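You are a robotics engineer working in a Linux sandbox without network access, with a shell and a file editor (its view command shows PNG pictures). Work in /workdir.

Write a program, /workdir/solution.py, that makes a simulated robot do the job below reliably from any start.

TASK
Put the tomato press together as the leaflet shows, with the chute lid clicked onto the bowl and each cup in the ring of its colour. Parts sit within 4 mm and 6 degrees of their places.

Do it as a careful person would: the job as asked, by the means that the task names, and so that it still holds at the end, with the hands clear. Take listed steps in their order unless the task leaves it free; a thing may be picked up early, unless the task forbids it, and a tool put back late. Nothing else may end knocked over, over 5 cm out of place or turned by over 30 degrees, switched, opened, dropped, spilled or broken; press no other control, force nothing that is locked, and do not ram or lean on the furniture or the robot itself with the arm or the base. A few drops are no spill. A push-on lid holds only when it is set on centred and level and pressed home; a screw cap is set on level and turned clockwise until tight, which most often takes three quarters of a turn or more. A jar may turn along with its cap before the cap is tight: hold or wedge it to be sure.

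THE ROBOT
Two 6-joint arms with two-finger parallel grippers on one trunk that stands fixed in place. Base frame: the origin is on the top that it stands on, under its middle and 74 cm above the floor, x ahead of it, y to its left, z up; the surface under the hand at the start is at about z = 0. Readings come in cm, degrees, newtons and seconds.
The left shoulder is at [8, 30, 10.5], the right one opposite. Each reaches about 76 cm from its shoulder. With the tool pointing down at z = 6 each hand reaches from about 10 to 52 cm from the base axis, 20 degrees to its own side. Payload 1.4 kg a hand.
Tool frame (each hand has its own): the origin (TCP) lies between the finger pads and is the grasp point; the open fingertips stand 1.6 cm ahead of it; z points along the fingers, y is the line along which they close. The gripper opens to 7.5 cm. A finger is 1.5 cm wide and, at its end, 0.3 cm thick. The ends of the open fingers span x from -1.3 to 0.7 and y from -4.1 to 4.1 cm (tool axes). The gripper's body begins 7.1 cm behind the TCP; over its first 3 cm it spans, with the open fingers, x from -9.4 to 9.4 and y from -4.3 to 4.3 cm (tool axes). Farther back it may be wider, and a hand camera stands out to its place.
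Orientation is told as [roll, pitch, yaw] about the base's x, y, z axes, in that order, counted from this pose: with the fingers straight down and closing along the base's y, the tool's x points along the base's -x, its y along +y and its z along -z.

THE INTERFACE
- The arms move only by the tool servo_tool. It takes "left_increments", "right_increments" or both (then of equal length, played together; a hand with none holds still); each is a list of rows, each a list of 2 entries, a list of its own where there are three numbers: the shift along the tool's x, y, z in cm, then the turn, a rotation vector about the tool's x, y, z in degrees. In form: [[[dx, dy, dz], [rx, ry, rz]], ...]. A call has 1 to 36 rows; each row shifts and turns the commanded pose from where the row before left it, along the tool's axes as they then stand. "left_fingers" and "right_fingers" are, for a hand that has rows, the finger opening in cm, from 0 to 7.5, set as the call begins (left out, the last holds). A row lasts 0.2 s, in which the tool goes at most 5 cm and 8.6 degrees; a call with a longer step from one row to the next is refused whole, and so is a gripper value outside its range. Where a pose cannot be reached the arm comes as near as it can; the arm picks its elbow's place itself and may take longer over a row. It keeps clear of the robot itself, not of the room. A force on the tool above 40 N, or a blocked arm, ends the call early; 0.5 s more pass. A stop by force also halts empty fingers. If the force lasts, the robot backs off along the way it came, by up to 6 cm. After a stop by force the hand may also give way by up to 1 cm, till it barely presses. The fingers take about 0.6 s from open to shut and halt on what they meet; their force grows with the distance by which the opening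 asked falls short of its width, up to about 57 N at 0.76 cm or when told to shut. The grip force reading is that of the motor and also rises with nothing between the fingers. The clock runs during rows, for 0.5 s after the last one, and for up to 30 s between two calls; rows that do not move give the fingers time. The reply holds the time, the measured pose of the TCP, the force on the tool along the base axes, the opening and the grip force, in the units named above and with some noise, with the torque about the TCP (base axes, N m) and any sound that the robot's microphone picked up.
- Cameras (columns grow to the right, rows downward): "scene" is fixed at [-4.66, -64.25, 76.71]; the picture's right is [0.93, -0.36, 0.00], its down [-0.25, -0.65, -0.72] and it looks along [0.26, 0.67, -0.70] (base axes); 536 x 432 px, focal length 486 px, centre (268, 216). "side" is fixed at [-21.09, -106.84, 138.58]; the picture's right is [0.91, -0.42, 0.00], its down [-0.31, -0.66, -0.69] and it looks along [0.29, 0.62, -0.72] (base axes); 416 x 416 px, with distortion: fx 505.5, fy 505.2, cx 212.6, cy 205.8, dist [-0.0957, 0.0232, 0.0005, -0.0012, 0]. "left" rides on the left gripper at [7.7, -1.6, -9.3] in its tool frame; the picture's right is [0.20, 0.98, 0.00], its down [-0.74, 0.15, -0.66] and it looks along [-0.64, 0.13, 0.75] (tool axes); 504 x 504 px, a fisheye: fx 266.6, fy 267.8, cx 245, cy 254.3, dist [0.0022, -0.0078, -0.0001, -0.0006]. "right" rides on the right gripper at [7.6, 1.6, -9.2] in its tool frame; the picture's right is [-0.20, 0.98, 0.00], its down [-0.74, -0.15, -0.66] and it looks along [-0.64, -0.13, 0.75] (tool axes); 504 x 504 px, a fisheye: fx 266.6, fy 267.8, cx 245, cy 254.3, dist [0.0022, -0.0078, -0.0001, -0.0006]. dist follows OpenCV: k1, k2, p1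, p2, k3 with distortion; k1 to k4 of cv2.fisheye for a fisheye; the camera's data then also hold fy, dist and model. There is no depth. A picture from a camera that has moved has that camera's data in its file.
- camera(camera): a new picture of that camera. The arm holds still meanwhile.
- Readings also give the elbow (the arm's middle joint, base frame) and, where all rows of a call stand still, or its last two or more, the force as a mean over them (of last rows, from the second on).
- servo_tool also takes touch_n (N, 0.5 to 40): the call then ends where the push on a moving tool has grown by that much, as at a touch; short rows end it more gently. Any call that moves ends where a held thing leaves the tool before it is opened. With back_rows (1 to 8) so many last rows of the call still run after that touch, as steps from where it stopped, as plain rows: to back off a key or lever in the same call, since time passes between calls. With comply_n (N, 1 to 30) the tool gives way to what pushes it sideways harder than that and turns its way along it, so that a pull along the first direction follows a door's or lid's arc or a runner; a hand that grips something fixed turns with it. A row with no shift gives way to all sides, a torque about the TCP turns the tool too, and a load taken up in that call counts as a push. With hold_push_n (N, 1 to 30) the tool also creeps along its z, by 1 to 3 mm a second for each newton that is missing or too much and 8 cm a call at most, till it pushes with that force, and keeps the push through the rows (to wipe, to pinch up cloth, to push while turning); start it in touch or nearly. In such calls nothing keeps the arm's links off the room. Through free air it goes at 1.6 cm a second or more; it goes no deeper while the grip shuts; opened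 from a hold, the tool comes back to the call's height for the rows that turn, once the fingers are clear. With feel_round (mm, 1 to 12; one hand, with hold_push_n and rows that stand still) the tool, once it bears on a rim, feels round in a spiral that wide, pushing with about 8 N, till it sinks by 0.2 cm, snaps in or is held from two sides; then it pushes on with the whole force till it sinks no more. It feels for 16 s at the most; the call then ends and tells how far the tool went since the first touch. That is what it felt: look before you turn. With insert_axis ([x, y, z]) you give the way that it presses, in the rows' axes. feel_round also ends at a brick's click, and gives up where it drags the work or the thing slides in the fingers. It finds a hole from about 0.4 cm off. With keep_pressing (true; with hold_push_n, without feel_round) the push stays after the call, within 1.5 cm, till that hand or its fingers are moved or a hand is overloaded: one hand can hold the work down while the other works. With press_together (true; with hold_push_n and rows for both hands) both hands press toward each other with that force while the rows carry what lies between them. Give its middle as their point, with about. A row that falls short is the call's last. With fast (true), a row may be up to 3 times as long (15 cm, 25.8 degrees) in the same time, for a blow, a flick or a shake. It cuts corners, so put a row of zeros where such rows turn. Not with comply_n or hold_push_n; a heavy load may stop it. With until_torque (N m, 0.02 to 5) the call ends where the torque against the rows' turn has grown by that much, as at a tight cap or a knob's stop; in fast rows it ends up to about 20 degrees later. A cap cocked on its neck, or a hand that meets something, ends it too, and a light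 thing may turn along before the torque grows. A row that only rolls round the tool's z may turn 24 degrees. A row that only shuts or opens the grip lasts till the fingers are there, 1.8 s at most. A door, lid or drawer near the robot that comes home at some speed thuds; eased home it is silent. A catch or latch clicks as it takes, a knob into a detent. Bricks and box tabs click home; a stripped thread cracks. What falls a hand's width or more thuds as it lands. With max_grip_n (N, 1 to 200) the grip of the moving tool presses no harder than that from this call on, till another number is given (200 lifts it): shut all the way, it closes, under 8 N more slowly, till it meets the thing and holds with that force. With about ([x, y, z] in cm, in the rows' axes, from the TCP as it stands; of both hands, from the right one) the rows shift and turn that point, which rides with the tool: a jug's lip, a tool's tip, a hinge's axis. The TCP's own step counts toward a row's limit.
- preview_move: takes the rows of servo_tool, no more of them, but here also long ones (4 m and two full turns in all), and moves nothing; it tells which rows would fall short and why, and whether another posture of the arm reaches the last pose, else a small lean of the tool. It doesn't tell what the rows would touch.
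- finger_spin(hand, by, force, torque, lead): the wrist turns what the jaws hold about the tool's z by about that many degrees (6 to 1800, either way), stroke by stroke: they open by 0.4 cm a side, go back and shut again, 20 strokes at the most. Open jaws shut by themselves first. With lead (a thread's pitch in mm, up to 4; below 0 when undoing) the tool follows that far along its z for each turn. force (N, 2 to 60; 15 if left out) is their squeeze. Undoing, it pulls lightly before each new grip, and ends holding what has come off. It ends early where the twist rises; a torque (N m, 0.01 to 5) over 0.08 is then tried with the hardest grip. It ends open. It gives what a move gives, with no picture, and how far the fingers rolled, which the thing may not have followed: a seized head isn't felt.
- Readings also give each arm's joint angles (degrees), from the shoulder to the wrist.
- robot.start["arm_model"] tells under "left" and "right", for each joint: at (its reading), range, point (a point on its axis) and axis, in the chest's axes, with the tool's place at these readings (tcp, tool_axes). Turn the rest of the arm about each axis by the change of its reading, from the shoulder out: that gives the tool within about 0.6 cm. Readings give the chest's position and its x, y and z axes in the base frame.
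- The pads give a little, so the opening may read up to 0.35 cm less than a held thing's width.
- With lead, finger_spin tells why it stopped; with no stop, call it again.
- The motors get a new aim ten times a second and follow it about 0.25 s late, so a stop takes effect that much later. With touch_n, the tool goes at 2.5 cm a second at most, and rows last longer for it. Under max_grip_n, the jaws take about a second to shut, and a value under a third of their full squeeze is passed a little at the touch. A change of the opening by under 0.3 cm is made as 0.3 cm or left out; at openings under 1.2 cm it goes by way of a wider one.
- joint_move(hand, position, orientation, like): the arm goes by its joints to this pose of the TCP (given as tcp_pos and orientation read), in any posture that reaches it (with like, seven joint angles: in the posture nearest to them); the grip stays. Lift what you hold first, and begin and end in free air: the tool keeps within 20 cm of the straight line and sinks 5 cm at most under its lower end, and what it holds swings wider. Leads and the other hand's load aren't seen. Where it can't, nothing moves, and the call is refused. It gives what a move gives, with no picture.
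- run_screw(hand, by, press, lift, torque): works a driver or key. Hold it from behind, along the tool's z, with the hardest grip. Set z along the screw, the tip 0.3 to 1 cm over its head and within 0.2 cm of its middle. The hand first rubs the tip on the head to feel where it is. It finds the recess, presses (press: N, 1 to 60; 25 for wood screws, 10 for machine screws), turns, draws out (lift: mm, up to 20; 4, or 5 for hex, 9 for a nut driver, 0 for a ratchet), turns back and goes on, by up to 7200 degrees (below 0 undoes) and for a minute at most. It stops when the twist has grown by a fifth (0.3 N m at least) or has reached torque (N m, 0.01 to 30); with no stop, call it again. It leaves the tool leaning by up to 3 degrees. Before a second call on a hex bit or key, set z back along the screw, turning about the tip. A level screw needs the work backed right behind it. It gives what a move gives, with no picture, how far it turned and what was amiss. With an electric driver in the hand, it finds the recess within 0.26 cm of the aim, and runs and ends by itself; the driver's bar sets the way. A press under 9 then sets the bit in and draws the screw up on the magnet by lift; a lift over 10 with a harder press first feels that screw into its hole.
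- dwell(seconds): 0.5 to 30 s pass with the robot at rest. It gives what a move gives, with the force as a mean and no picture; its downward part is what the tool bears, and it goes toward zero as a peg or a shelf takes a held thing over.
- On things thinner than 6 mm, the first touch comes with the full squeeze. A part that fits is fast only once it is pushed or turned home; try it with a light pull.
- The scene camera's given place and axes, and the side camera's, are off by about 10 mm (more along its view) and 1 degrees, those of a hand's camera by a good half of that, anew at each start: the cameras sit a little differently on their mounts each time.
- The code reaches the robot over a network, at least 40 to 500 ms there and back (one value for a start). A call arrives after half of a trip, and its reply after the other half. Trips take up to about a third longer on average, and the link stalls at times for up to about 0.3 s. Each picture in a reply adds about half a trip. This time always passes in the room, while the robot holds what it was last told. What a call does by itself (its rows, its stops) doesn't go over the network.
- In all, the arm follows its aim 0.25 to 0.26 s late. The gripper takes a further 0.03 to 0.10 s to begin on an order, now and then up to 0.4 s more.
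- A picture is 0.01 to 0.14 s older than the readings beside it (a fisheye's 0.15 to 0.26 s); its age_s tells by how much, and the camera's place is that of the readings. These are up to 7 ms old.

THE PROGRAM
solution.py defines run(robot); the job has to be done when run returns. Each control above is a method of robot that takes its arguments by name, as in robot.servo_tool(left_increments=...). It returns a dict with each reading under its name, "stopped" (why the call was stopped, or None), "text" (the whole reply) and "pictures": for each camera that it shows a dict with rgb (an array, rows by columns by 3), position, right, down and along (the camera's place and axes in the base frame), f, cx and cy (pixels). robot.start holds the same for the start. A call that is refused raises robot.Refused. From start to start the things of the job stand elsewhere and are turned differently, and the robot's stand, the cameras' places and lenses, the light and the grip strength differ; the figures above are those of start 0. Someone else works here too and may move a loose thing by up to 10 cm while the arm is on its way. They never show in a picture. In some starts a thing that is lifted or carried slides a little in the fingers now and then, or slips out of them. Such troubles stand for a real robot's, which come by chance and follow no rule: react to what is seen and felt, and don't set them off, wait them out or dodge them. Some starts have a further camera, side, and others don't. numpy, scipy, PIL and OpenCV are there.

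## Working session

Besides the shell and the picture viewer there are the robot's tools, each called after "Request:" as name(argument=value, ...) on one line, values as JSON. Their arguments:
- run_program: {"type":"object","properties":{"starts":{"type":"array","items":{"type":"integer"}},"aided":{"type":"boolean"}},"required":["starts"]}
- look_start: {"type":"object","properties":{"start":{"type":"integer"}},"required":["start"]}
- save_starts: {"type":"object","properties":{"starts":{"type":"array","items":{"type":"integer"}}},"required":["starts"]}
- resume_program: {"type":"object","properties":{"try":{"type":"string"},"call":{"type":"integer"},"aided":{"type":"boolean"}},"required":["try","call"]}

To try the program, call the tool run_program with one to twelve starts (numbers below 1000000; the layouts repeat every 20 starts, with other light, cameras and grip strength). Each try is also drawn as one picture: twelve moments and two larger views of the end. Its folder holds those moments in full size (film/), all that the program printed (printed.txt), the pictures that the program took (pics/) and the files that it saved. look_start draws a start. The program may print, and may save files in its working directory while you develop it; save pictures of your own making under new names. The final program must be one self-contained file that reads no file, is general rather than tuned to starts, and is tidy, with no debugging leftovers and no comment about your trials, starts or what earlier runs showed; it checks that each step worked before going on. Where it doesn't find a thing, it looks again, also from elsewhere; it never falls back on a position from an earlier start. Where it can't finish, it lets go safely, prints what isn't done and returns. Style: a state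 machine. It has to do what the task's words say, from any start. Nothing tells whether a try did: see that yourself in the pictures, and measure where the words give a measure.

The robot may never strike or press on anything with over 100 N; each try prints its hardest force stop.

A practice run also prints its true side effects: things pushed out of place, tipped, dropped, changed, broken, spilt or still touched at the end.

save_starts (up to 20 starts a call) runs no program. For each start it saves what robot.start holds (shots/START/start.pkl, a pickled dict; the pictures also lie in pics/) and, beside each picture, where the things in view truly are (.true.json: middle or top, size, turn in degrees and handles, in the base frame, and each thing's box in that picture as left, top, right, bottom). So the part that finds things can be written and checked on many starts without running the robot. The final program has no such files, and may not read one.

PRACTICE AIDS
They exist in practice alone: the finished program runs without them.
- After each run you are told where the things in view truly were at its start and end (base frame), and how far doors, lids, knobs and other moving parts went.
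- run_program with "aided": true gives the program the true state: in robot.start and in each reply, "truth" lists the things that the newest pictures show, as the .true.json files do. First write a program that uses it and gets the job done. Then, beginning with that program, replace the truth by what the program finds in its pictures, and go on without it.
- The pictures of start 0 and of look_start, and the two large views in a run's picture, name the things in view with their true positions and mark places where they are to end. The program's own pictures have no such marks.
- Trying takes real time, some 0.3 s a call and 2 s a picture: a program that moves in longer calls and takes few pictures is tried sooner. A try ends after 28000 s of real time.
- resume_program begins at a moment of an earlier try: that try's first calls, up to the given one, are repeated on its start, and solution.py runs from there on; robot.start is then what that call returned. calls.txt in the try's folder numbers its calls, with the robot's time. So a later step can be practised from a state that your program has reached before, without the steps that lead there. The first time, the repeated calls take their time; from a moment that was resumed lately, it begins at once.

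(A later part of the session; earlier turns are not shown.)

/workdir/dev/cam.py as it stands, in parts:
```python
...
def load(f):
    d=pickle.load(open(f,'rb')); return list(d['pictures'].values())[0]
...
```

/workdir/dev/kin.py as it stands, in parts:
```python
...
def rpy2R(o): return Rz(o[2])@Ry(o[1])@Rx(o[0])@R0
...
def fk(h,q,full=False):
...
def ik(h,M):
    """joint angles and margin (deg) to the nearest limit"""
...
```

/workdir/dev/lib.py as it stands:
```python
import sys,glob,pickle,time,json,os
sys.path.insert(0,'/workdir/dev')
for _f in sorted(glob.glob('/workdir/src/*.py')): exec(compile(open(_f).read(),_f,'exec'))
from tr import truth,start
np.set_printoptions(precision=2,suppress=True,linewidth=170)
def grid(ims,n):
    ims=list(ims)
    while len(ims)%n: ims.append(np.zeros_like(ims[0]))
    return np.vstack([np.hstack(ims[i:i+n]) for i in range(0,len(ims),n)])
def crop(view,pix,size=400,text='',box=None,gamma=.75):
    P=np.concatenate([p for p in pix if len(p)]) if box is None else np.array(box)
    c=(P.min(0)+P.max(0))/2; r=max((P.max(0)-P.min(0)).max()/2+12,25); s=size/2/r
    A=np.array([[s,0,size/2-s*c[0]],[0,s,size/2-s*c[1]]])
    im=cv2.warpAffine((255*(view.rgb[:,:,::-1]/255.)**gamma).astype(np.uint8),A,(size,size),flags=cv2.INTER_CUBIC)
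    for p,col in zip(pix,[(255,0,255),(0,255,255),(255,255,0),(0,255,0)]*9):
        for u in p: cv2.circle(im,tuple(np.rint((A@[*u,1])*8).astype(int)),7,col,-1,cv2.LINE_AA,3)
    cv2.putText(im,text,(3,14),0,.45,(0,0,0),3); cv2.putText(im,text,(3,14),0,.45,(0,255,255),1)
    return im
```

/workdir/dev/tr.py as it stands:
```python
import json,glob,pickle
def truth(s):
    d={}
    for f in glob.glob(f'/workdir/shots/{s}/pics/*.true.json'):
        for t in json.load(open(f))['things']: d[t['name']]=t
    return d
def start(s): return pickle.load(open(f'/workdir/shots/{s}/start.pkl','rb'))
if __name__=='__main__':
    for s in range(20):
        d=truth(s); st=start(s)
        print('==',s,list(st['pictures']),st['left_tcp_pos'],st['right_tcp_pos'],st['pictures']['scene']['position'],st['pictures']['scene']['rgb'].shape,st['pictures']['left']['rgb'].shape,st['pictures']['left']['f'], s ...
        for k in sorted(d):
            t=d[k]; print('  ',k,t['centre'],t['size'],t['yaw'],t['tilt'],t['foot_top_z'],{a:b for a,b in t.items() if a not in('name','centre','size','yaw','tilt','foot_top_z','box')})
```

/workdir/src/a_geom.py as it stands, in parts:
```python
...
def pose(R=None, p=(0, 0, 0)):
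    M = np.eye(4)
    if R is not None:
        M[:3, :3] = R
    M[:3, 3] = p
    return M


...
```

Request:
run_program(starts=[0,2,6,8,10,12,13,14,16,17,18,19])

```text
start 0: the program ran to its end; ended at 19 s after 11 calls; force stops 0; side effects: none; picture: runs/006_start0/film.png
truly, at the start (base frame, cm): tomato press base middle [33.2, 8.8, 7.5], turned -86.0 degrees; green skin cup middle [21.4, -11.8, 3.9], turned 87.0 degrees; red sauce cup middle [24.9, -22.2, 3.9], turned -86.0 degrees; press bowl middle [37.2, 46.3, 3.5], turned -86.0 degrees; shaft seal middle [23.4, 28.2, 1.0], turned -86.0 degrees; wiper cage middle [38.1, 30.5, 3.6], turned 17.0 degrees; sieve basket middle [19.8, 45.9, 4.2], turned -115.0 degrees; press auger middle [22.9, -34.3, 4.1], turned -12.0 degrees; feed funnel middle [40.6, -29.0, 2.2], turned -86.0 degrees; tomato pusher middle [20.9, 35.2, 4.4], turned 107.0 degrees; chute lid middle [36.8, -15.9, 4.7], turned 91.0 degrees; white drying tray middle [33.3, -21.7, 0.6], turned -86.0 degrees; green drying tray middle [31.5, 38.7, 0.6], turned -86.0 degrees; press leaflet middle [60.4, 10.5, 13.3], turned -86.0 degrees
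truly, at the end (base frame, cm): tomato press base middle [33.2, 8.8, 7.5], turned -86.0 degrees; green skin cup middle [21.4, -11.8, 3.9], turned 87.0 degrees; red sauce cup middle [24.9, -22.2, 3.9], turned -86.0 degrees; press bowl middle [37.2, 46.3, 3.5], turned -86.0 degrees; shaft seal middle [23.4, 28.2, 1.0], turned -86.0 degrees; wiper cage middle [38.1, 30.5, 3.6], turned 17.0 degrees; sieve basket middle [19.8, 45.9, 4.2], turned -115.0 degrees; press auger middle [22.9, -34.3, 4.1], turned -12.0 degrees; feed funnel middle [40.6, -29.0, 2.2], turned -86.0 degrees; tomato pusher middle [20.9, 35.2, 4.4], turned 107.0 degrees; chute lid middle [36.8, -15.9, 4.7], turned 91.0 degrees; white drying tray middle [33.3, -21.7, 0.6], turned -86.0 degrees; green drying tray middle [31.5, 38.7, 0.6], turned -86.0 degrees
left [ 0.31 -0.11 -0.14 -0.34  0.47  0.65]
right [-0.15 -0.02 -0.29 -0.29 -0.37 -0.42]
left [ 0.03 -0.13  0.3  -0.37 -0.38 -0.43]
right [ 0.81  0.1  -0.01 -0.09  0.63  0.57]
left [ 0.1  -0.76  0.55 -0.09 -0.2   0.  ]
right [ 0.47 -0.38  0.21  0.18  0.64  0.35]

start 2: the program ran to its end; ended at 19 s after 11 calls; force stops 0; side effects: none; picture: runs/006_start2/film.png
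truly, at the start (base frame, cm): tomato press base middle [33.2, -1.2, 7.5], turned -86.0 degrees; green skin cup middle [27.8, -20.4, 3.9], turned 24.0 degrees; red sauce cup middle [25.0, -31.8, 3.9], turned -92.0 degrees; press bowl middle [37.6, 35.9, 3.5], turned -86.0 degrees; shaft seal middle [28.7, 18.8, 1.0], turned 92.0 degrees; wiper cage middle [39.4, 20.4, 3.6], turned -86.0 degrees; sieve basket middle [21.1, 39.3, 4.2], turned -156.0 degrees; press auger middle [27.6, -42.5, 4.1], turned 72.0 degrees; feed funnel middle [42.5, -44.1, 2.2], turned 13.0 degrees; tomato pusher middle [19.9, 18.9, 4.4], turned -151.0 degrees; chute lid middle [40.6, -25.0, 4.7], turned -92.0 degrees; white drying tray middle [33.5, -32.1, 0.6], turned -92.0 degrees; green drying tray middle [31.9, 28.3, 0.6], turned -86.0 degrees; press leaflet middle [60.1, -0.1, 13.3], turned -90.0 degrees
truly, at the end (base frame, cm): tomato press base middle [33.2, -1.2, 7.5], turned -86.0 degrees; green skin cup middle [27.8, -20.4, 3.9], turned 24.0 degrees; red sauce cup middle [25.0, -31.8, 3.9], turned -92.0 degrees; press bowl middle [37.6, 35.9, 3.5], turned -86.0 degrees; shaft seal middle [28.7, 18.8, 1.0], turned 92.0 degrees; wiper cage middle [39.4, 20.4, 3.6], turned -86.0 degrees; sieve basket middle [21.1, 39.3, 4.2], turned -156.0 degrees; press auger middle [27.6, -42.5, 4.1], turned 72.0 degrees; feed funnel middle [42.5, -44.1, 2.2], turned 13.0 degrees; tomato pusher middle [19.9, 18.9, 4.4], turned -151.0 degrees; chute lid middle [40.6, -25.0, 4.7], turned -92.0 degrees; white drying tray middle [33.5, -32.1, 0.6], turned -92.0 degrees; green drying tray middle [31.9, 28.3, 0.6], turned -86.0 degrees
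left [ 0.32 -0.26 -0.18 -0.16  0.26  0.39]
right [-0.3  -0.21  0.03  0.28 -0.66 -0.65]
left [-0.32  0.22 -0.18 -0.34 -0.5  -0.48]
right [-0.12  0.07  0.11 -0.47  0.43  0.08]
left [ 0.12 -0.09  0.45 -0.45 -0.09  0.02]
right [ 0.31 -0.78  1.01  0.08  0.81  0.29]

start 6: the program ran to its end; ended at 20 s after 11 calls; force stops 0; side effects: none; picture: runs/006_start6/film.png
truly, at the start (base frame, cm): tomato press base middle [32.5, 18.6, 7.5], turned -88.0 degrees; green skin cup middle [26.5, -1.2, 3.9], turned -86.0 degrees; red sauce cup middle [27.7, -19.9, 3.9], turned -116.0 degrees; press bowl middle [37.6, 55.9, 3.5], turned -86.0 degrees; shaft seal middle [29.8, 43.4, 1.0], turned -175.0 degrees; wiper cage middle [39.4, 40.4, 3.6], turned -86.0 degrees; sieve basket middle [22.6, 56.5, 4.2], turned -86.0 degrees; press auger middle [6.9, -10.8, 3.7], turned 139.0 degrees; feed funnel middle [41.9, -22.4, 2.2], turned -157.0 degrees; tomato pusher middle [23.2, 46.2, 4.4], turned -86.0 degrees; chute lid middle [41.9, -2.8, 4.7], turned -86.0 degrees; green drying tray middle [31.9, 48.3, 0.6], turned -86.0 degrees; white drying tray middle [35.6, -10.6, 0.6], turned -86.0 degrees
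truly, at the end (base frame, cm): tomato press base middle [32.5, 18.6, 7.5], turned -88.0 degrees; green skin cup middle [26.5, -1.2, 3.9], turned -86.0 degrees; red sauce cup middle [27.7, -19.9, 3.9], turned -116.0 degrees; press bowl middle [37.6, 55.9, 3.5], turned -86.0 degrees; shaft seal middle [29.8, 43.4, 1.0], turned -175.0 degrees; wiper cage middle [39.4, 40.4, 3.6], turned -86.0 degrees; sieve basket middle [22.6, 56.5, 4.2], turned -86.0 degrees; press auger middle [6.9, -10.8, 3.7], turned 139.0 degrees; feed funnel middle [41.9, -22.4, 2.2], turned -157.0 degrees; tomato pusher middle [23.2, 46.2, 4.4], turned -86.0 degrees; chute lid middle [41.9, -2.8, 4.7], turned -86.0 degrees; white drying tray middle [35.6, -10.6, 0.6], turned -86.0 degrees
left [-0.1   0.35 -0.49 -0.67 -0.24 -0.09]
right [-0.46 -0.5   0.   -0.   -0.62 -0.52]
left [-0.35 -0.04 -0.15 -0.7  -0.58 -0.42]
right [ 0.44  0.15 -0.01 -0.44  0.2   0.5 ]
left [-0.09 -0.3   0.4   0.2  -0.37 -0.18]
right [-0.22 -0.21  0.44 -0.53  0.41  0.26]

start 8: the program ran to its end; ended at 17 s after 11 calls; force stops 0; side effects: none; picture: runs/006_start8/film.png
truly, at the start (base frame, cm): tomato press base middle [33.2, 18.8, 7.5], turned -86.0 degrees; green skin cup middle [25.9, -7.4, 3.9], turned 85.0 degrees; red sauce cup middle [30.6, -19.0, 3.9], turned 130.0 degrees; press bowl middle [35.8, 56.2, 3.5], turned -92.0 degrees; shaft seal middle [19.0, 40.7, 1.0], turned -38.0 degrees; wiper cage middle [36.2, 40.6, 3.6], turned -92.0 degrees; sieve basket middle [19.4, 60.5, 4.2], turned -51.0 degrees; press auger middle [10.6, -11.3, 3.7], turned -142.0 degrees; feed funnel middle [46.0, -21.7, 2.2], turned 152.0 degrees; tomato pusher middle [20.6, 47.8, 4.4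], turned -92.0 degrees; chute lid middle [39.2, -4.6, 4.7], turned 149.0 degrees; press leaflet middle [59.8, 26.9, 13.3], turned -87.0 degrees; white drying tray middle [35.6, -10.6, 0.6], turned -86.0 degrees; green drying tray middle [29.4, 49.2, 0.6], turned -92.0 degrees
truly, at the end (base frame, cm): tomato press base middle [33.2, 18.8, 7.5], turned -86.0 degrees; green skin cup middle [25.9, -7.4, 3.9], turned 85.0 degrees; red sauce cup middle [30.6, -19.0, 3.9], turned 130.0 degrees; press bowl middle [35.8, 56.2, 3.5], turned -92.0 degrees; shaft seal middle [19.0, 40.7, 1.0], turned -38.0 degrees; wiper cage middle [36.2, 40.6, 3.6], turned -92.0 degrees; sieve basket middle [19.4, 60.5, 4.2], turned -51.0 degrees; press auger middle [10.6, -11.3, 3.7], turned -142.0 degrees; feed funnel middle [46.0, -21.7, 2.2], turned 152.0 degrees; tomato pusher middle [20.6, 47.8, 4.4], turned -92.0 degrees; chute lid middle [39.2, -4.6, 4.7], turned 149.0 degrees; white drying tray middle [35.6, -10.6, 0.6], turned -86.0 degrees
left [ 1.02 -0.41 -0.23 -0.15  0.87  1.12]
right [ 0.19 -0.62  0.21 -0.39 -0.42 -0.28]
left [ 0.2   0.3  -0.24 -0.56 -0.3   0.  ]
right [-0.08 -0.31  0.01 -0.8   0.27  0.39]
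left [-0.17 -0.42  0.1  -0.38 -0.31 -0.25]
right [ 0.06 -0.62  0.51 -0.39  0.54  0.33]

start 10: the program ran to its end; ended at 21 s after 11 calls; force stops 0; side effects: none; picture: runs/006_start10/film.png
truly, at the start (base frame, cm): tomato press base middle [38.2, -26.2, 7.5], turned -86.0 degrees; green skin cup middle [35.7, -43.9, 3.9], turned 93.0 degrees; red sauce cup middle [13.1, -59.6, 3.5], turned -35.0 degrees; press bowl middle [40.0, 11.8, 3.5], turned -84.0 degrees; shaft seal middle [30.2, -7.7, 1.0], turned 89.0 degrees; wiper cage middle [42.1, -5.1, 3.6], turned 30.0 degrees; sieve basket middle [25.0, 11.8, 4.2], turned -84.0 degrees; press auger middle [33.9, -59.1, 4.1], turned 136.0 degrees; feed funnel middle [52.3, -62.9, 2.2], turned 31.0 degrees; tomato pusher middle [23.7, -0.1, 4.4], turned -40.0 degrees; chute lid middle [46.9, -47.8, 4.7], turned -86.0 degrees; white drying tray middle [40.6, -55.6, 0.6], turned -86.0 degrees; green drying tray middle [34.6, 4.0, 0.6], turned -84.0 degrees
truly, at the end (base frame, cm): tomato press base middle [38.2, -26.2, 7.5], turned -86.0 degrees; green skin cup middle [35.7, -43.9, 3.9], turned 93.0 degrees; red sauce cup middle [13.1, -59.6, 3.5], turned -35.0 degrees; press bowl middle [40.0, 11.8, 3.5], turned -84.0 degrees; shaft seal middle [30.2, -7.7, 1.0], turned 89.0 degrees; wiper cage middle [42.1, -5.1, 3.6], turned 30.0 degrees; sieve basket middle [25.0, 11.8, 4.2], turned -84.0 degrees; press auger middle [33.9, -59.1, 4.1], turned 136.0 degrees; feed funnel middle [52.3, -62.9, 2.2], turned 31.0 degrees; tomato pusher middle [23.7, -0.1, 4.4], turned -40.0 degrees; chute lid middle [46.9, -47.8, 4.7], turned -86.0 degrees; green drying tray middle [34.6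, 4.0, 0.6], turned -84.0 degrees; white drying tray middle [40.6, -55.6, 0.6], turned -86.0 degrees
left [ 1.18 -0.07 -0.4  -0.6  -2.1  -0.94]
right [-0.2  -0.59  0.17 -0.47 -0.45 -0.37]
left [-1.02 -0.06 -0.25 -0.29 -0.78 -0.67]
right [-0.2  -0.18  0.4  -0.52  0.15 -0.37]
left [-0.14 -0.58  0.03 -0.45 -0.33 -0.31]
right [-0.38 -0.37  0.73 -0.46  0.22 -0.45]

start 12: the program ran to its end; ended at 17 s after 11 calls; force stops 0; side effects: none; picture: runs/006_start12/film.png
truly, at the start (base frame, cm): tomato press base middle [27.0, 18.9, 7.5], turned -87.0 degrees; green skin cup middle [29.2, -3.6, 3.9], turned -137.0 degrees; red sauce cup middle [31.8, -15.5, 3.9], turned -77.0 degrees; press bowl middle [37.6, 55.9, 3.5], turned -86.0 degrees; shaft seal middle [23.9, 40.0, 1.0], turned 170.0 degrees; wiper cage middle [35.4, 40.8, 3.6], turned -23.0 degrees; sieve basket middle [22.6, 56.5, 4.2], turned -86.0 degrees; press auger middle [29.5, -24.5, 4.1], turned -82.0 degrees; feed funnel middle [46.2, -23.6, 2.2], turned -5.0 degrees; tomato pusher middle [21.1, 47.5, 4.4], turned -78.0 degrees; chute lid middle [42.6, -7.3, 4.7], turned 5.0 degrees; white drying tray middle [36.6, -13.4, 0.6], turned -82.0 degrees; press leaflet middle [60.4, 20.6, 13.3], turned -86.0 degrees; green drying tray middle [31.9, 48.3, 0.6], turned -86.0 degrees
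truly, at the end (base frame, cm): tomato press base middle [27.0, 18.9, 7.5], turned -87.0 degrees; green skin cup middle [29.2, -3.6, 3.9], turned -137.0 degrees; red sauce cup middle [31.8, -15.5, 3.9], turned -77.0 degrees; press bowl middle [37.6, 55.9, 3.5], turned -86.0 degrees; shaft seal middle [23.9, 40.0, 1.0], turned 170.0 degrees; wiper cage middle [35.4, 40.8, 3.6], turned -23.0 degrees; sieve basket middle [22.6, 56.5, 4.2], turned -86.0 degrees; press auger middle [29.5, -24.5, 4.1], turned -82.0 degrees; feed funnel middle [46.2, -23.6, 2.2], turned -5.0 degrees; tomato pusher middle [21.1, 47.5, 4.4], turned -78.0 degrees; chute lid middle [42.6, -7.3, 4.7], turned 5.0 degrees; white drying tray middle [36.6, -13.4, 0.6], turned -82.0 degrees
left [ 0.58 -0.33 -0.19 -0.68  0.43  0.53]
right [-0.64  0.19 -0.3  -0.59 -0.54  0.15]
left [-0.27 -0.09 -0.16 -0.55 -0.38 -0.43]
right [ 0.02 -0.19  0.36 -0.27 -0.26 -0.63]
left [ 0.36 -0.41  0.15 -0.53 -0.14  0.15]
right [ 0.06  0.22  0.04 -0.76  0.52 -0.69]

start 13: the program ran to its end; ended at 18 s after 11 calls; force stops 0; side effects: none; picture: runs/006_start13/film.png
truly, at the start (base frame, cm): tomato press base middle [32.0, 8.5, 7.5], turned -87.0 degrees; green skin cup middle [24.1, -13.2, 3.9], turned -81.0 degrees; red sauce cup middle [25.7, -23.1, 3.9], turned -81.0 degrees; press bowl middle [36.4, 48.3, 3.5], turned -87.0 degrees; shaft seal middle [22.4, 30.3, 1.0], turned -87.0 degrees; wiper cage middle [33.2, 30.8, 3.6], turned -123.0 degrees; sieve basket middle [21.0, 52.0, 4.2], turned -2.0 degrees; press auger middle [25.1, -35.5, 4.1], turned -171.0 degrees; feed funnel middle [38.6, -28.3, 2.2], turned -65.0 degrees; tomato pusher middle [20.3, 37.6, 4.4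], turned 137.0 degrees; chute lid middle [39.7, -13.4, 4.7], turned -81.0 degrees; white drying tray middle [34.1, -21.8, 0.6], turned -81.0 degrees; green drying tray middle [30.7, 40.8, 0.6], turned -87.0 degrees; press leaflet middle [60.1, 15.8, 13.3], turned -90.0 degrees
truly, at the end (base frame, cm): tomato press base middle [32.0, 8.5, 7.5], turned -87.0 degrees; green skin cup middle [24.1, -13.2, 3.9], turned -81.0 degrees; red sauce cup middle [25.7, -23.1, 3.9], turned -81.0 degrees; press bowl middle [36.4, 48.3, 3.5], turned -87.0 degrees; shaft seal middle [22.4, 30.3, 1.0], turned -87.0 degrees; wiper cage middle [33.2, 30.8, 3.6], turned -123.0 degrees; sieve basket middle [21.0, 52.0, 4.2], turned -2.0 degrees; press auger middle [25.1, -35.5, 4.1], turned -171.0 degrees; feed funnel middle [38.6, -28.3, 2.2], turned -65.0 degrees; tomato pusher middle [20.3, 37.6, 4.4], turned 137.0 degrees; chute lid middle [39.7, -13.4, 4.7], turned -81.0 degrees; white drying tray middle [34.1, -21.8, 0.6], turned -81.0 degrees; green drying tray middle [30.7, 40.8, 0.6], turned -87.0 degrees
left [ 0.66 -0.02 -0.1  -0.57  0.55  0.61]
right [-0.28 -0.06  0.02 -0.66 -0.42  0.2 ]
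left [-0.35  0.07 -0.14 -0.62 -0.71 -0.51]
right [-0.13 -0.07  0.46 -0.5   0.16 -0.59]
left [-0.25 -0.74  0.59 -0.35 -0.43 -0.32]
right [ 0.05  0.33  0.09 -0.83  0.28 -0.78]

start 14: the program ran to its end; ended at 24 s after 11 calls; force stops 0; side effects: none; picture: runs/006_start14/film.png
truly, at the start (base frame, cm): tomato press base middle [33.9, -21.2, 7.5], turned -87.0 degrees; green skin cup middle [24.7, -45.6, 3.9], turned -76.0 degrees; red sauce cup middle [30.1, -64.8, 3.9], turned -64.0 degrees; press bowl middle [38.1, 16.4, 3.5], turned -89.0 degrees; shaft seal middle [28.6, 0.2, 1.0], turned 30.0 degrees; wiper cage middle [39.2, 0.8, 3.6], turned -89.0 degrees; sieve basket middle [23.1, 17.8, 4.2], turned -89.0 degrees; press auger middle [7.4, -59.5, 3.7], turned 38.0 degrees; feed funnel middle [41.9, -57.5, 2.2], turned -83.0 degrees; tomato pusher middle [19.8, 7.6, 4.4], turned 166.0 degrees; chute lid middle [40.1, -44.5, 4.7], turned -76.0 degrees; white drying tray middle [35.3, -53.3, 0.6], turned -76.0 degrees; green drying tray middle [32.1, 9.1, 0.6], turned -89.0 degrees
truly, at the end (base frame, cm): tomato press base middle [33.9, -21.2, 7.5], turned -87.0 degrees; green skin cup middle [24.7, -45.6, 3.9], turned -76.0 degrees; red sauce cup middle [30.1, -64.8, 3.9], turned -64.0 degrees; press bowl middle [38.1, 16.4, 3.5], turned -89.0 degrees; shaft seal middle [28.6, 0.2, 1.0], turned 30.0 degrees; wiper cage middle [39.2, 0.8, 3.6], turned -89.0 degrees; sieve basket middle [23.1, 17.8, 4.2], turned -89.0 degrees; press auger middle [7.4, -59.5, 3.7], turned 38.0 degrees; feed funnel middle [41.9, -57.5, 2.2], turned -83.0 degrees; tomato pusher middle [19.8, 7.6, 4.4], turned 166.0 degrees; chute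 lid middle [40.1, -44.5, 4.7], turned -76.0 degrees; white drying tray middle [35.3, -53.3, 0.6], turned -76.0 degrees; green drying tray middle [32.1, 9.1, 0.6], turned -89.0 degrees
left [-0.2   0.69 -0.8  -0.6   0.22 -0.19]
right [ 0.18 -0.42  0.01 -0.69 -0.27  0.07]
left [-1.23  0.36 -0.38 -0.37 -0.88 -1.42]
right [ 0.09 -0.43  0.64 -0.61  0.41  0.27]
left [-0.32 -0.56  0.03 -0.17 -0.46 -0.39]
right [ 0.35 -0.79  0.89 -0.19  0.83  0.32]

start 16: the program ran to its end; ended at 22 s after 11 calls; force stops 0; side effects: none; picture: runs/006_start16/film.png
truly, at the start (base frame, cm): tomato press base middle [38.2, -26.2, 7.5], turned -86.0 degrees; green skin cup middle [35.3, -46.2, 3.9], turned 172.0 degrees; red sauce cup middle [12.5, -56.9, 3.5], turned 176.0 degrees; press bowl middle [43.1, 13.3, 3.6], turned -131.0 degrees; shaft seal middle [35.1, -8.8, 1.0], turned 90.0 degrees; wiper cage middle [44.4, -4.6, 3.6], turned -86.0 degrees; sieve basket middle [27.6, 11.5, 4.2], turned -86.0 degrees; press auger middle [33.2, -69.3, 4.1], turned -10.0 degrees; feed funnel middle [45.0, -66.0, 2.2], turned 86.0 degrees; tomato pusher middle [27.9, -8.7, 4.4], turned 48.0 degrees; chute lid middle [47.5, -48.7, 4.7], turned -85.0 degrees; green drying tray middle [36.9, 3.3, 0.6], turned -86.0 degrees; white drying tray middle [41.4, -56.7, 0.6], turned -85.0 degrees
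truly, at the end (base frame, cm): tomato press base middle [38.2, -26.2, 7.5], turned -86.0 degrees; green skin cup middle [35.3, -46.2, 3.9], turned 172.0 degrees; red sauce cup middle [12.5, -56.9, 3.5], turned 176.0 degrees; press bowl middle [43.1, 13.3, 3.6], turned -131.0 degrees; shaft seal middle [35.1, -8.8, 1.0], turned 90.0 degrees; wiper cage middle [44.4, -4.6, 3.6], turned -86.0 degrees; sieve basket middle [27.6, 11.5, 4.2], turned -86.0 degrees; press auger middle [33.2, -69.3, 4.1], turned -10.0 degrees; feed funnel middle [45.0, -66.0, 2.2], turned 86.0 degrees; tomato pusher middle [27.9, -8.7, 4.4], turned 48.0 degrees; chute lid middle [47.5, -48.7, 4.7], turned -85.0 degrees; green drying tray middle [36.9, 3.3, 0.6], turned -86.0 degrees; white drying tray middle [41.4, -56.7, 0.6], turned -85.0 degrees
left [ 0.14  0.39 -0.44 -0.53 -0.83 -0.79]
right [-0.3  -0.68  0.68  0.5  -0.42 -0.56]
left [-0.81 -0.04 -0.04 -0.42  0.27  0.17]
right [-0.22  0.01  0.51 -0.52  0.26 -0.11]
left [-0.15  0.19 -0.28 -0.61  0.53  0.78]
right [ 0.02 -0.56  0.83 -0.57  0.55  0.11]

start 17: the program ran to its end; ended at 19 s after 11 calls; force stops 0; side effects: none; picture: runs/006_start17/film.png
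truly, at the start (base frame, cm): tomato press base middle [35.4, 13.9, 7.5], turned -89.0 degrees; green skin cup middle [26.0, -4.6, 3.9], turned 27.0 degrees; red sauce cup middle [26.5, -22.7, 3.9], turned 179.0 degrees; press bowl middle [37.9, 52.4, 3.5], turned -84.0 degrees; shaft seal middle [28.6, 30.3, 1.0], turned -107.0 degrees; wiper cage middle [39.4, 35.4, 3.6], turned -86.0 degrees; sieve basket middle [20.8, 53.7, 4.2], turned -26.0 degrees; press auger middle [17.5, -20.9, 3.7], turned -87.0 degrees; feed funnel middle [41.2, -24.2, 2.2], turned -137.0 degrees; tomato pusher middle [23.2, 41.2, 4.4], turned -86.0 degrees; chute lid middle [41.9, -7.8, 4.7], turned -86.0 degrees; white drying tray middle [35.6, -15.6, 0.6], turned -86.0 degrees; green drying tray middle [31.9, 43.3, 0.6], turned -86.0 degrees; press leaflet middle [60.6, 16.1, 13.3], turned -87.0 degrees
truly, at the end (base frame, cm): tomato press base middle [35.4, 13.9, 7.5], turned -89.0 degrees; green skin cup middle [26.0, -4.6, 3.9], turned 27.0 degrees; red sauce cup middle [26.5, -22.7, 3.9], turned 179.0 degrees; press bowl middle [37.9, 52.4, 3.5], turned -84.0 degrees; shaft seal middle [28.6, 30.3, 1.0], turned -107.0 degrees; wiper cage middle [39.4, 35.4, 3.6], turned -86.0 degrees; sieve basket middle [20.8, 53.7, 4.2], turned -26.0 degrees; press auger middle [17.5, -20.9, 3.7], turned -87.0 degrees; feed funnel middle [41.2, -24.2, 2.2], turned -137.0 degrees; tomato pusher middle [23.2, 41.2, 4.4], turned -86.0 degrees; chute lid middle [41.9, -7.8, 4.7], turned -86.0 degrees; white drying tray middle [35.6, -15.6, 0.6], turned -86.0 degrees; green drying tray middle [31.9, 43.3, 0.6], turned -86.0 degrees
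left [-0.32  0.17 -0.43 -0.54  0.23  0.07]
right [-0.91 -0.35 -0.    0.15 -0.47 -0.66]
left [-0.44  0.11 -0.29 -0.41 -0.71 -0.5 ]
right [ 0.26  0.1  -0.19 -0.61  0.38  0.42]
left [-0.45 -0.52  0.15 -0.13 -0.67 -0.41]
right [ 0.14 -0.38  0.19 -0.51  0.29  0.22]

start 18: the program ran to its end; ended at 18 s after 11 calls; force stops 0; side effects: none; picture: runs/006_start18/film.png
truly, at the start (base frame, cm): tomato press base middle [33.3, 18.6, 7.5], turned -87.0 degrees; green skin cup middle [26.9, -1.4, 3.9], turned -104.0 degrees; red sauce cup middle [27.0, -13.2, 3.9], turned -85.0 degrees; press bowl middle [35.3, 55.8, 3.5], turned -8.0 degrees; shaft seal middle [22.2, 38.0, 1.0], turned -88.0 degrees; wiper cage middle [32.8, 39.8, 3.6], turned 101.0 degrees; sieve basket middle [21.6, 56.8, 4.2], turned -88.0 degrees; press auger middle [8.7, -9.0, 3.7], turned -107.0 degrees; feed funnel middle [40.9, -23.1, 2.2], turned -162.0 degrees; tomato pusher middle [21.9, 46.4, 4.4], turned -88.0 degrees; chute lid middle [41.6, -4.4, 4.7], turned -85.0 degrees; green drying tray middle [30.7, 48.3, 0.6], turned -88.0 degrees; white drying tray middle [35.5, -12.4, 0.6], turned -85.0 degrees
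truly, at the end (base frame, cm): tomato press base middle [33.3, 18.6, 7.5], turned -87.0 degrees; green skin cup middle [26.9, -1.4, 3.9], turned -104.0 degrees; red sauce cup middle [27.0, -13.2, 3.9], turned -85.0 degrees; press bowl middle [35.3, 55.8, 3.5], turned -8.0 degrees; shaft seal middle [22.2, 38.0, 1.0], turned -88.0 degrees; wiper cage middle [32.8, 39.8, 3.6], turned 101.0 degrees; sieve basket middle [21.6, 56.8, 4.2], turned -88.0 degrees; press auger middle [8.7, -9.0, 3.7], turned -107.0 degrees; feed funnel middle [40.9, -23.1, 2.2], turned -162.0 degrees; tomato pusher middle [21.9, 46.4, 4.4], turned -88.0 degrees; chute lid middle [41.6, -4.4, 4.7], turned -85.0 degrees; white drying tray middle [35.5, -12.4, 0.6], turned -85.0 degrees
left [-0.43  0.53 -0.45 -0.48 -0.14 -0.59]
right [-0.64 -0.54 -0.39 -0.37 -0.69 -0.22]
left [-0.71  0.02  0.17 -0.6  -0.52 -0.28]
right [-0.17  0.22 -0.25 -0.26  0.31  0.03]
left [-0.56 -0.73  0.52  0.02 -0.77 -0.43]
right [-0.76 -0.07  0.17 -0.4   0.33 -0.43]

start 19: the program ran to its end; ended at 17 s after 11 calls; force stops 0; side effects: none; picture: runs/006_start19/film.png
truly, at the start (base frame, cm): tomato press base middle [33.2, 8.8, 7.5], turned -86.0 degrees; green skin cup middle [26.2, -15.4, 3.9], turned -83.0 degrees; red sauce cup middle [30.4, -30.6, 3.9], turned 72.0 degrees; press bowl middle [37.6, 45.9, 3.5], turned -86.0 degrees; shaft seal middle [28.4, 25.3, 1.0], turned -175.0 degrees; wiper cage middle [39.4, 30.4, 3.6], turned -86.0 degrees; sieve basket middle [21.3, 49.1, 4.2], turned -111.0 degrees; press auger middle [16.2, -27.7, 3.7], turned -110.0 degrees; feed funnel middle [43.6, -31.1, 2.2], turned -83.0 degrees; tomato pusher middle [23.2, 36.2, 4.4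], turned -86.0 degrees; chute lid middle [41.7, -16.0, 4.7], turned -83.0 degrees; white drying tray middle [35.9, -24.2, 0.6], turned -83.0 degrees; green drying tray middle [31.9, 38.3, 0.6], turned -86.0 degrees; press leaflet middle [59.3, 8.9, 13.3], turned -90.0 degrees
truly, at the end (base frame, cm): tomato press base middle [33.2, 8.8, 7.5], turned -86.0 degrees; green skin cup middle [26.2, -15.4, 3.9], turned -83.0 degrees; red sauce cup middle [30.4, -30.6, 3.9], turned 72.0 degrees; press bowl middle [37.6, 45.9, 3.5], turned -86.0 degrees; shaft seal middle [28.4, 25.3, 1.0], turned -175.0 degrees; wiper cage middle [39.4, 30.4, 3.6], turned -86.0 degrees; sieve basket middle [21.3, 49.1, 4.2], turned -111.0 degrees; press auger middle [16.2, -27.7, 3.7], turned -110.0 degrees; feed funnel middle [43.6, -31.1, 2.2], turned -83.0 degrees; tomato pusher middle [23.2, 36.2, 4.4], turned -86.0 degrees; chute lid middle [41.7, -16.0, 4.7], turned -83.0 degrees; white drying tray middle [35.9, -24.2, 0.6], turned -83.0 degrees; green drying tray middle [31.9, 38.3, 0.6], turned -86.0 degrees
left [ 0.34 -0.13 -0.35 -0.42  0.41  0.5 ]
right [-0.35  0.24 -0.54 -0.7  -0.5   0.23]
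left [-0.38 -0.48  0.29 -0.3  -0.86 -0.63]
right [-0.1  -0.12  0.06 -0.04 -0.22 -1.02]
left [-0.31 -0.58  1.21  0.27 -0.55 -0.38]
right [ 0.59  0.02 -0.01 -0.41  0.01 -0.47]
```

```bash
ls /workdir/runs
```

```text
002_start12
003_start12
004_start3
005_start3
006_start0
006_start10
006_start12
006_start13
006_start14
006_start16
006_start17
006_start18
006_start19
006_start2
006_start6
006_start8
```

```bash
cd /workdir/dev; cat > t8.py <<'EOF'
from lib import *
import kin
ims=[]
for s in (6,16):
    for f in sorted(glob.glob(f'../runs/006_start{s}/snap*.pkl')):
        d=pickle.load(open(f,'rb')); h=d['hand']; ims.append(d['pictures'][h]['rgb'][::-1,::-1,::-1][150:])
        print(s,h,np.delete(d[h+'_joint angles'],2)-kin.ik(h,d['cmd'])[0],kin.ik(h,pose(kin.rpy2R(d[h+'_orientation']),d[h+'_tcp_pos']))[0]-kin.ik(h,d['cmd'])[0],d[h+'_force'])
cv2.imwrite('../out/a.png',grid(ims,4)); print({k:v for k,v in d['pictures'][h].items() if k!='rgb'})
EOF
python3 t8.py; cat ../runs/006_start16/calls.txt | cut -c1-200
```

```text
6 left [-0.1  0.3 -0.4 -0.7 -0.3 -0.1] [-0.1   0.35 -0.49 -0.67 -0.24 -0.09] [0.0, 2.1, 1.8]
6 right [-0.5 -0.5 -0.   0.  -0.6 -0.5] [-0.46 -0.5   0.   -0.   -0.62 -0.52] [1.0, -1.3, 1.1]
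6 left [-0.2  0.  -0.2 -0.7 -0.5 -0.3] [-0.35 -0.04 -0.15 -0.7  -0.58 -0.42] [1.3, 2.8, 0.5]
6 right [ 0.5  0.2 -0.  -0.4  0.2  0.5] [ 0.44  0.15 -0.01 -0.44  0.2   0.5 ] [1.0, 2.5, 1.5]
6 left [-0.1 -0.3  0.5  0.1 -0.4 -0.1] [-0.09 -0.3   0.4   0.2  -0.37 -0.18] [1.5, 1.9, -1.6]
6 right [-0.2 -0.2  0.5 -0.6  0.4  0.2] [-0.22 -0.21  0.44 -0.53  0.41  0.26] [1.2, 1.3, 0.4]
16 left [ 0.2  0.4 -0.5 -0.5 -0.8 -0.8] [ 0.14  0.39 -0.44 -0.53 -0.83 -0.79] [3.1, -1.2, 2.1]
16 right [-0.3 -0.7  0.7  0.5 -0.5 -0.6] [-0.3  -0.68  0.68  0.5  -0.42 -0.56] [1.3, -1.5, -1.3]
16 left [-0.8  0.  -0.  -0.4  0.2  0.1] [-0.81 -0.04 -0.04 -0.42  0.27  0.17] [0.9, 0.5, 1.1]
16 right [-0.2  0.1  0.4 -0.5  0.2 -0.1] [-0.22  0.01  0.51 -0.52  0.26 -0.11] [0.5, 2.2, 3.0]
16 left [-0.2  0.2 -0.2 -0.6  0.5  0.8] [-0.15  0.19 -0.28 -0.61  0.53  0.78] [1.3, -0.9, 2.1]
16 right [ 0.  -0.6  0.8 -0.5  0.5  0.1] [ 0.02 -0.56  0.83 -0.57  0.55  0.11] [2.4, -0.4, 3.0]
{'position': array([ 11.43, -32.52,  28.49]), 'right': array([0.78, 0.63, 0.07]), 'down': array([ 0.24, -0.39,  0.89]), 'along': array([ 0.58, -0.67, -0.45]), 'f': 266.6, 'cx': 245.0, 'cy': 254.3, 'fy': 267.8, 'dist': array([ 0.  , -0.01, -0.  , -0.  ]), 'model': 'fisheye', 'age_s': 0.205}
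1 1.6 s servo_tool
2 5.5 s servo_tool
3 13.0 s servo_tool
4 13.1 s camera
5 13.3 s camera
6 17.0 s servo_tool
7 17.1 s camera
8 17.3 s camera
9 21.1 s servo_tool
10 21.2 s camera
11 21.4 s camera
```

View /workdir/out/a.png

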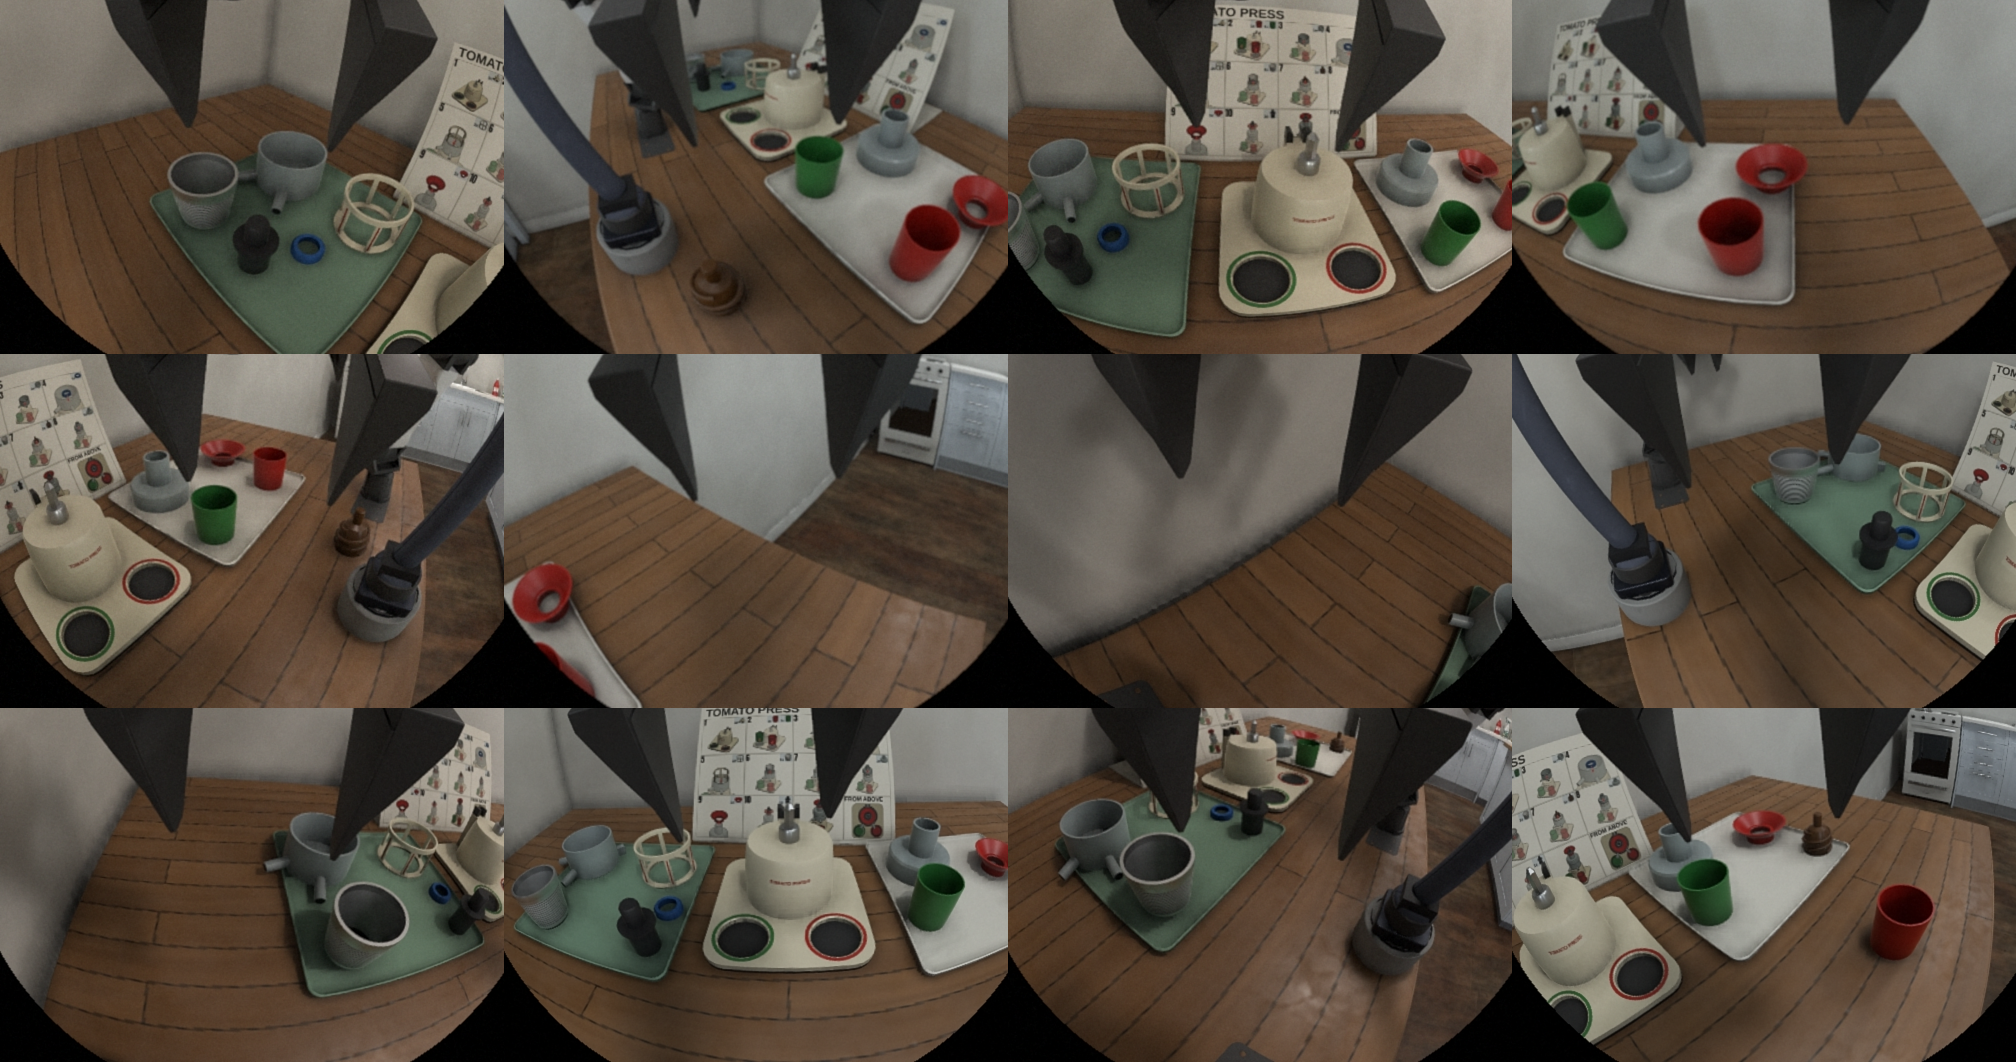

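```bash
cd /workdir/dev; python3 - <<'EOF'
from lib import *
import kin
for s in range(20):
    st=start(s); print(s,st['chest position'],np.abs(np.array(st['chest axes'])-np.eye(3)).max(),[np.abs(kin.fk(h,np.delete(st[h+'_joint angles'],2))[:3,3]-st[h+'_tcp_pos']).max().round(2) for h in kin.SIDE],end='; ')
print(); print(pickle.load(open('fing.pkl','rb'))[0])
EOF
cat > t8.py <<'EOF'
from lib import *
import cam
ims=[]
for s,i in ((6,3),(6,4),(16,4),(0,3)):
    d=pickle.load(open(glob.glob(f'../runs/006_start{s}/snap00{i}*.pkl')[0],'rb')); h=d['hand']; ims.append(cv2.resize(d['pictures'][h]['rgb'][::-1,::-1,::-1],None,fx=1.9,fy=1.9,interpolation=cv2.INTER_CUBIC))
cv2.imwrite('../out/a.png',grid(ims,2))
EOF
python3 t8.py
```

```text
0 [-0.0, 0.02, 10.5] 0.0 [np.float64(0.03), np.float64(0.02)]; 1 [0.0, -0.01, 10.49] 0.0 [np.float64(0.03), np.float64(0.02)]; 2 [0.01, 0.0, 10.5] 0.0 [np.float64(0.04), np.float64(0.01)]; 3 [-0.01, -0.01, 10.5] 0.0 [np.float64(0.02), np.float64(0.02)]; 4 [0.0, -0.0, 10.51] 0.0 [np.float64(0.02), np.float64(0.05)]; 5 [-0.0, 0.0, 10.5] 0.0 [np.float64(0.01), np.float64(0.05)]; 6 [-0.01, 0.01, 10.5] 0.0 [np.float64(0.03), np.float64(0.03)]; 7 [-0.01, -0.0, 10.5] 0.0 [np.float64(0.04), np.float64(0.02)]; 8 [-0.01, 0.02, 10.49] 0.0 [np.float64(0.01), np.float64(0.03)]; 9 [0.01, -0.02, 10.5] 0.0 [np.float64(0.01), np.float64(0.02)]; 10 [-0.02, -0.01, 10.51] 0.0 [np.float64(0.04), np.float64(0.02)]; 11 [0.0, -0.01, 10.49] 0.0 [np.float64(0.03), np.float64(0.03)]; 12 [-0.01, 0.0, 10.5] 0.0 [np.float64(0.02), np.float64(0.01)]; 13 [0.01, -0.0, 10.51] 0.0 [np.float64(0.02), np.float64(0.04)]; 14 [0.01, 0.01, 10.5] 0.0 [np.float64(0.02), np.float64(0.01)]; 15 [0.0, 0.01, 10.49] 0.0 [np.float64(0.03), np.float64(0.04)]; 16 [-0.01, 0.01, 10.51] 0.0 [np.float64(0.05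), np.float64(0.05)]; 17 [0.01, -0.02, 10.5] 0.0 [np.float64(0.05), np.float64(0.03)]; 18 [-0.0, 0.01, 10.5] 0.0 [np.float64(0.05), np.float64(0.02)]; 19 [0.0, -0.0, 10.49] 0.0 [np.float64(0.03), np.float64(0.01)]; 
{'xt': np.float64(0.4813944860715411), 'yt': np.float64(0.2539584836121563), 'yi0': 0.0, 'wt': np.float64(1.218460976155193), 'xk': np.float64(0.6495219064599833), 'yk': np.float64(0.6435994895936817), 'zk': np.float64(-1.2498737869917342), 'yik': np.float64(0.0729094402660419), 'bk': np.float64(-3.120389577476717), 'xn': np.float64(0.6974329908639216), 'yn': np.float64(2.0918727137051554), 'zn': np.float64(-4.850339045580328), 'yin': np.float64(0.22571248061221488), 'bn': np.float64(-6.009509167547613), 'zh': np.float64(-6.15), 'ybk': 0.05, 'ybn': 0.25}
```

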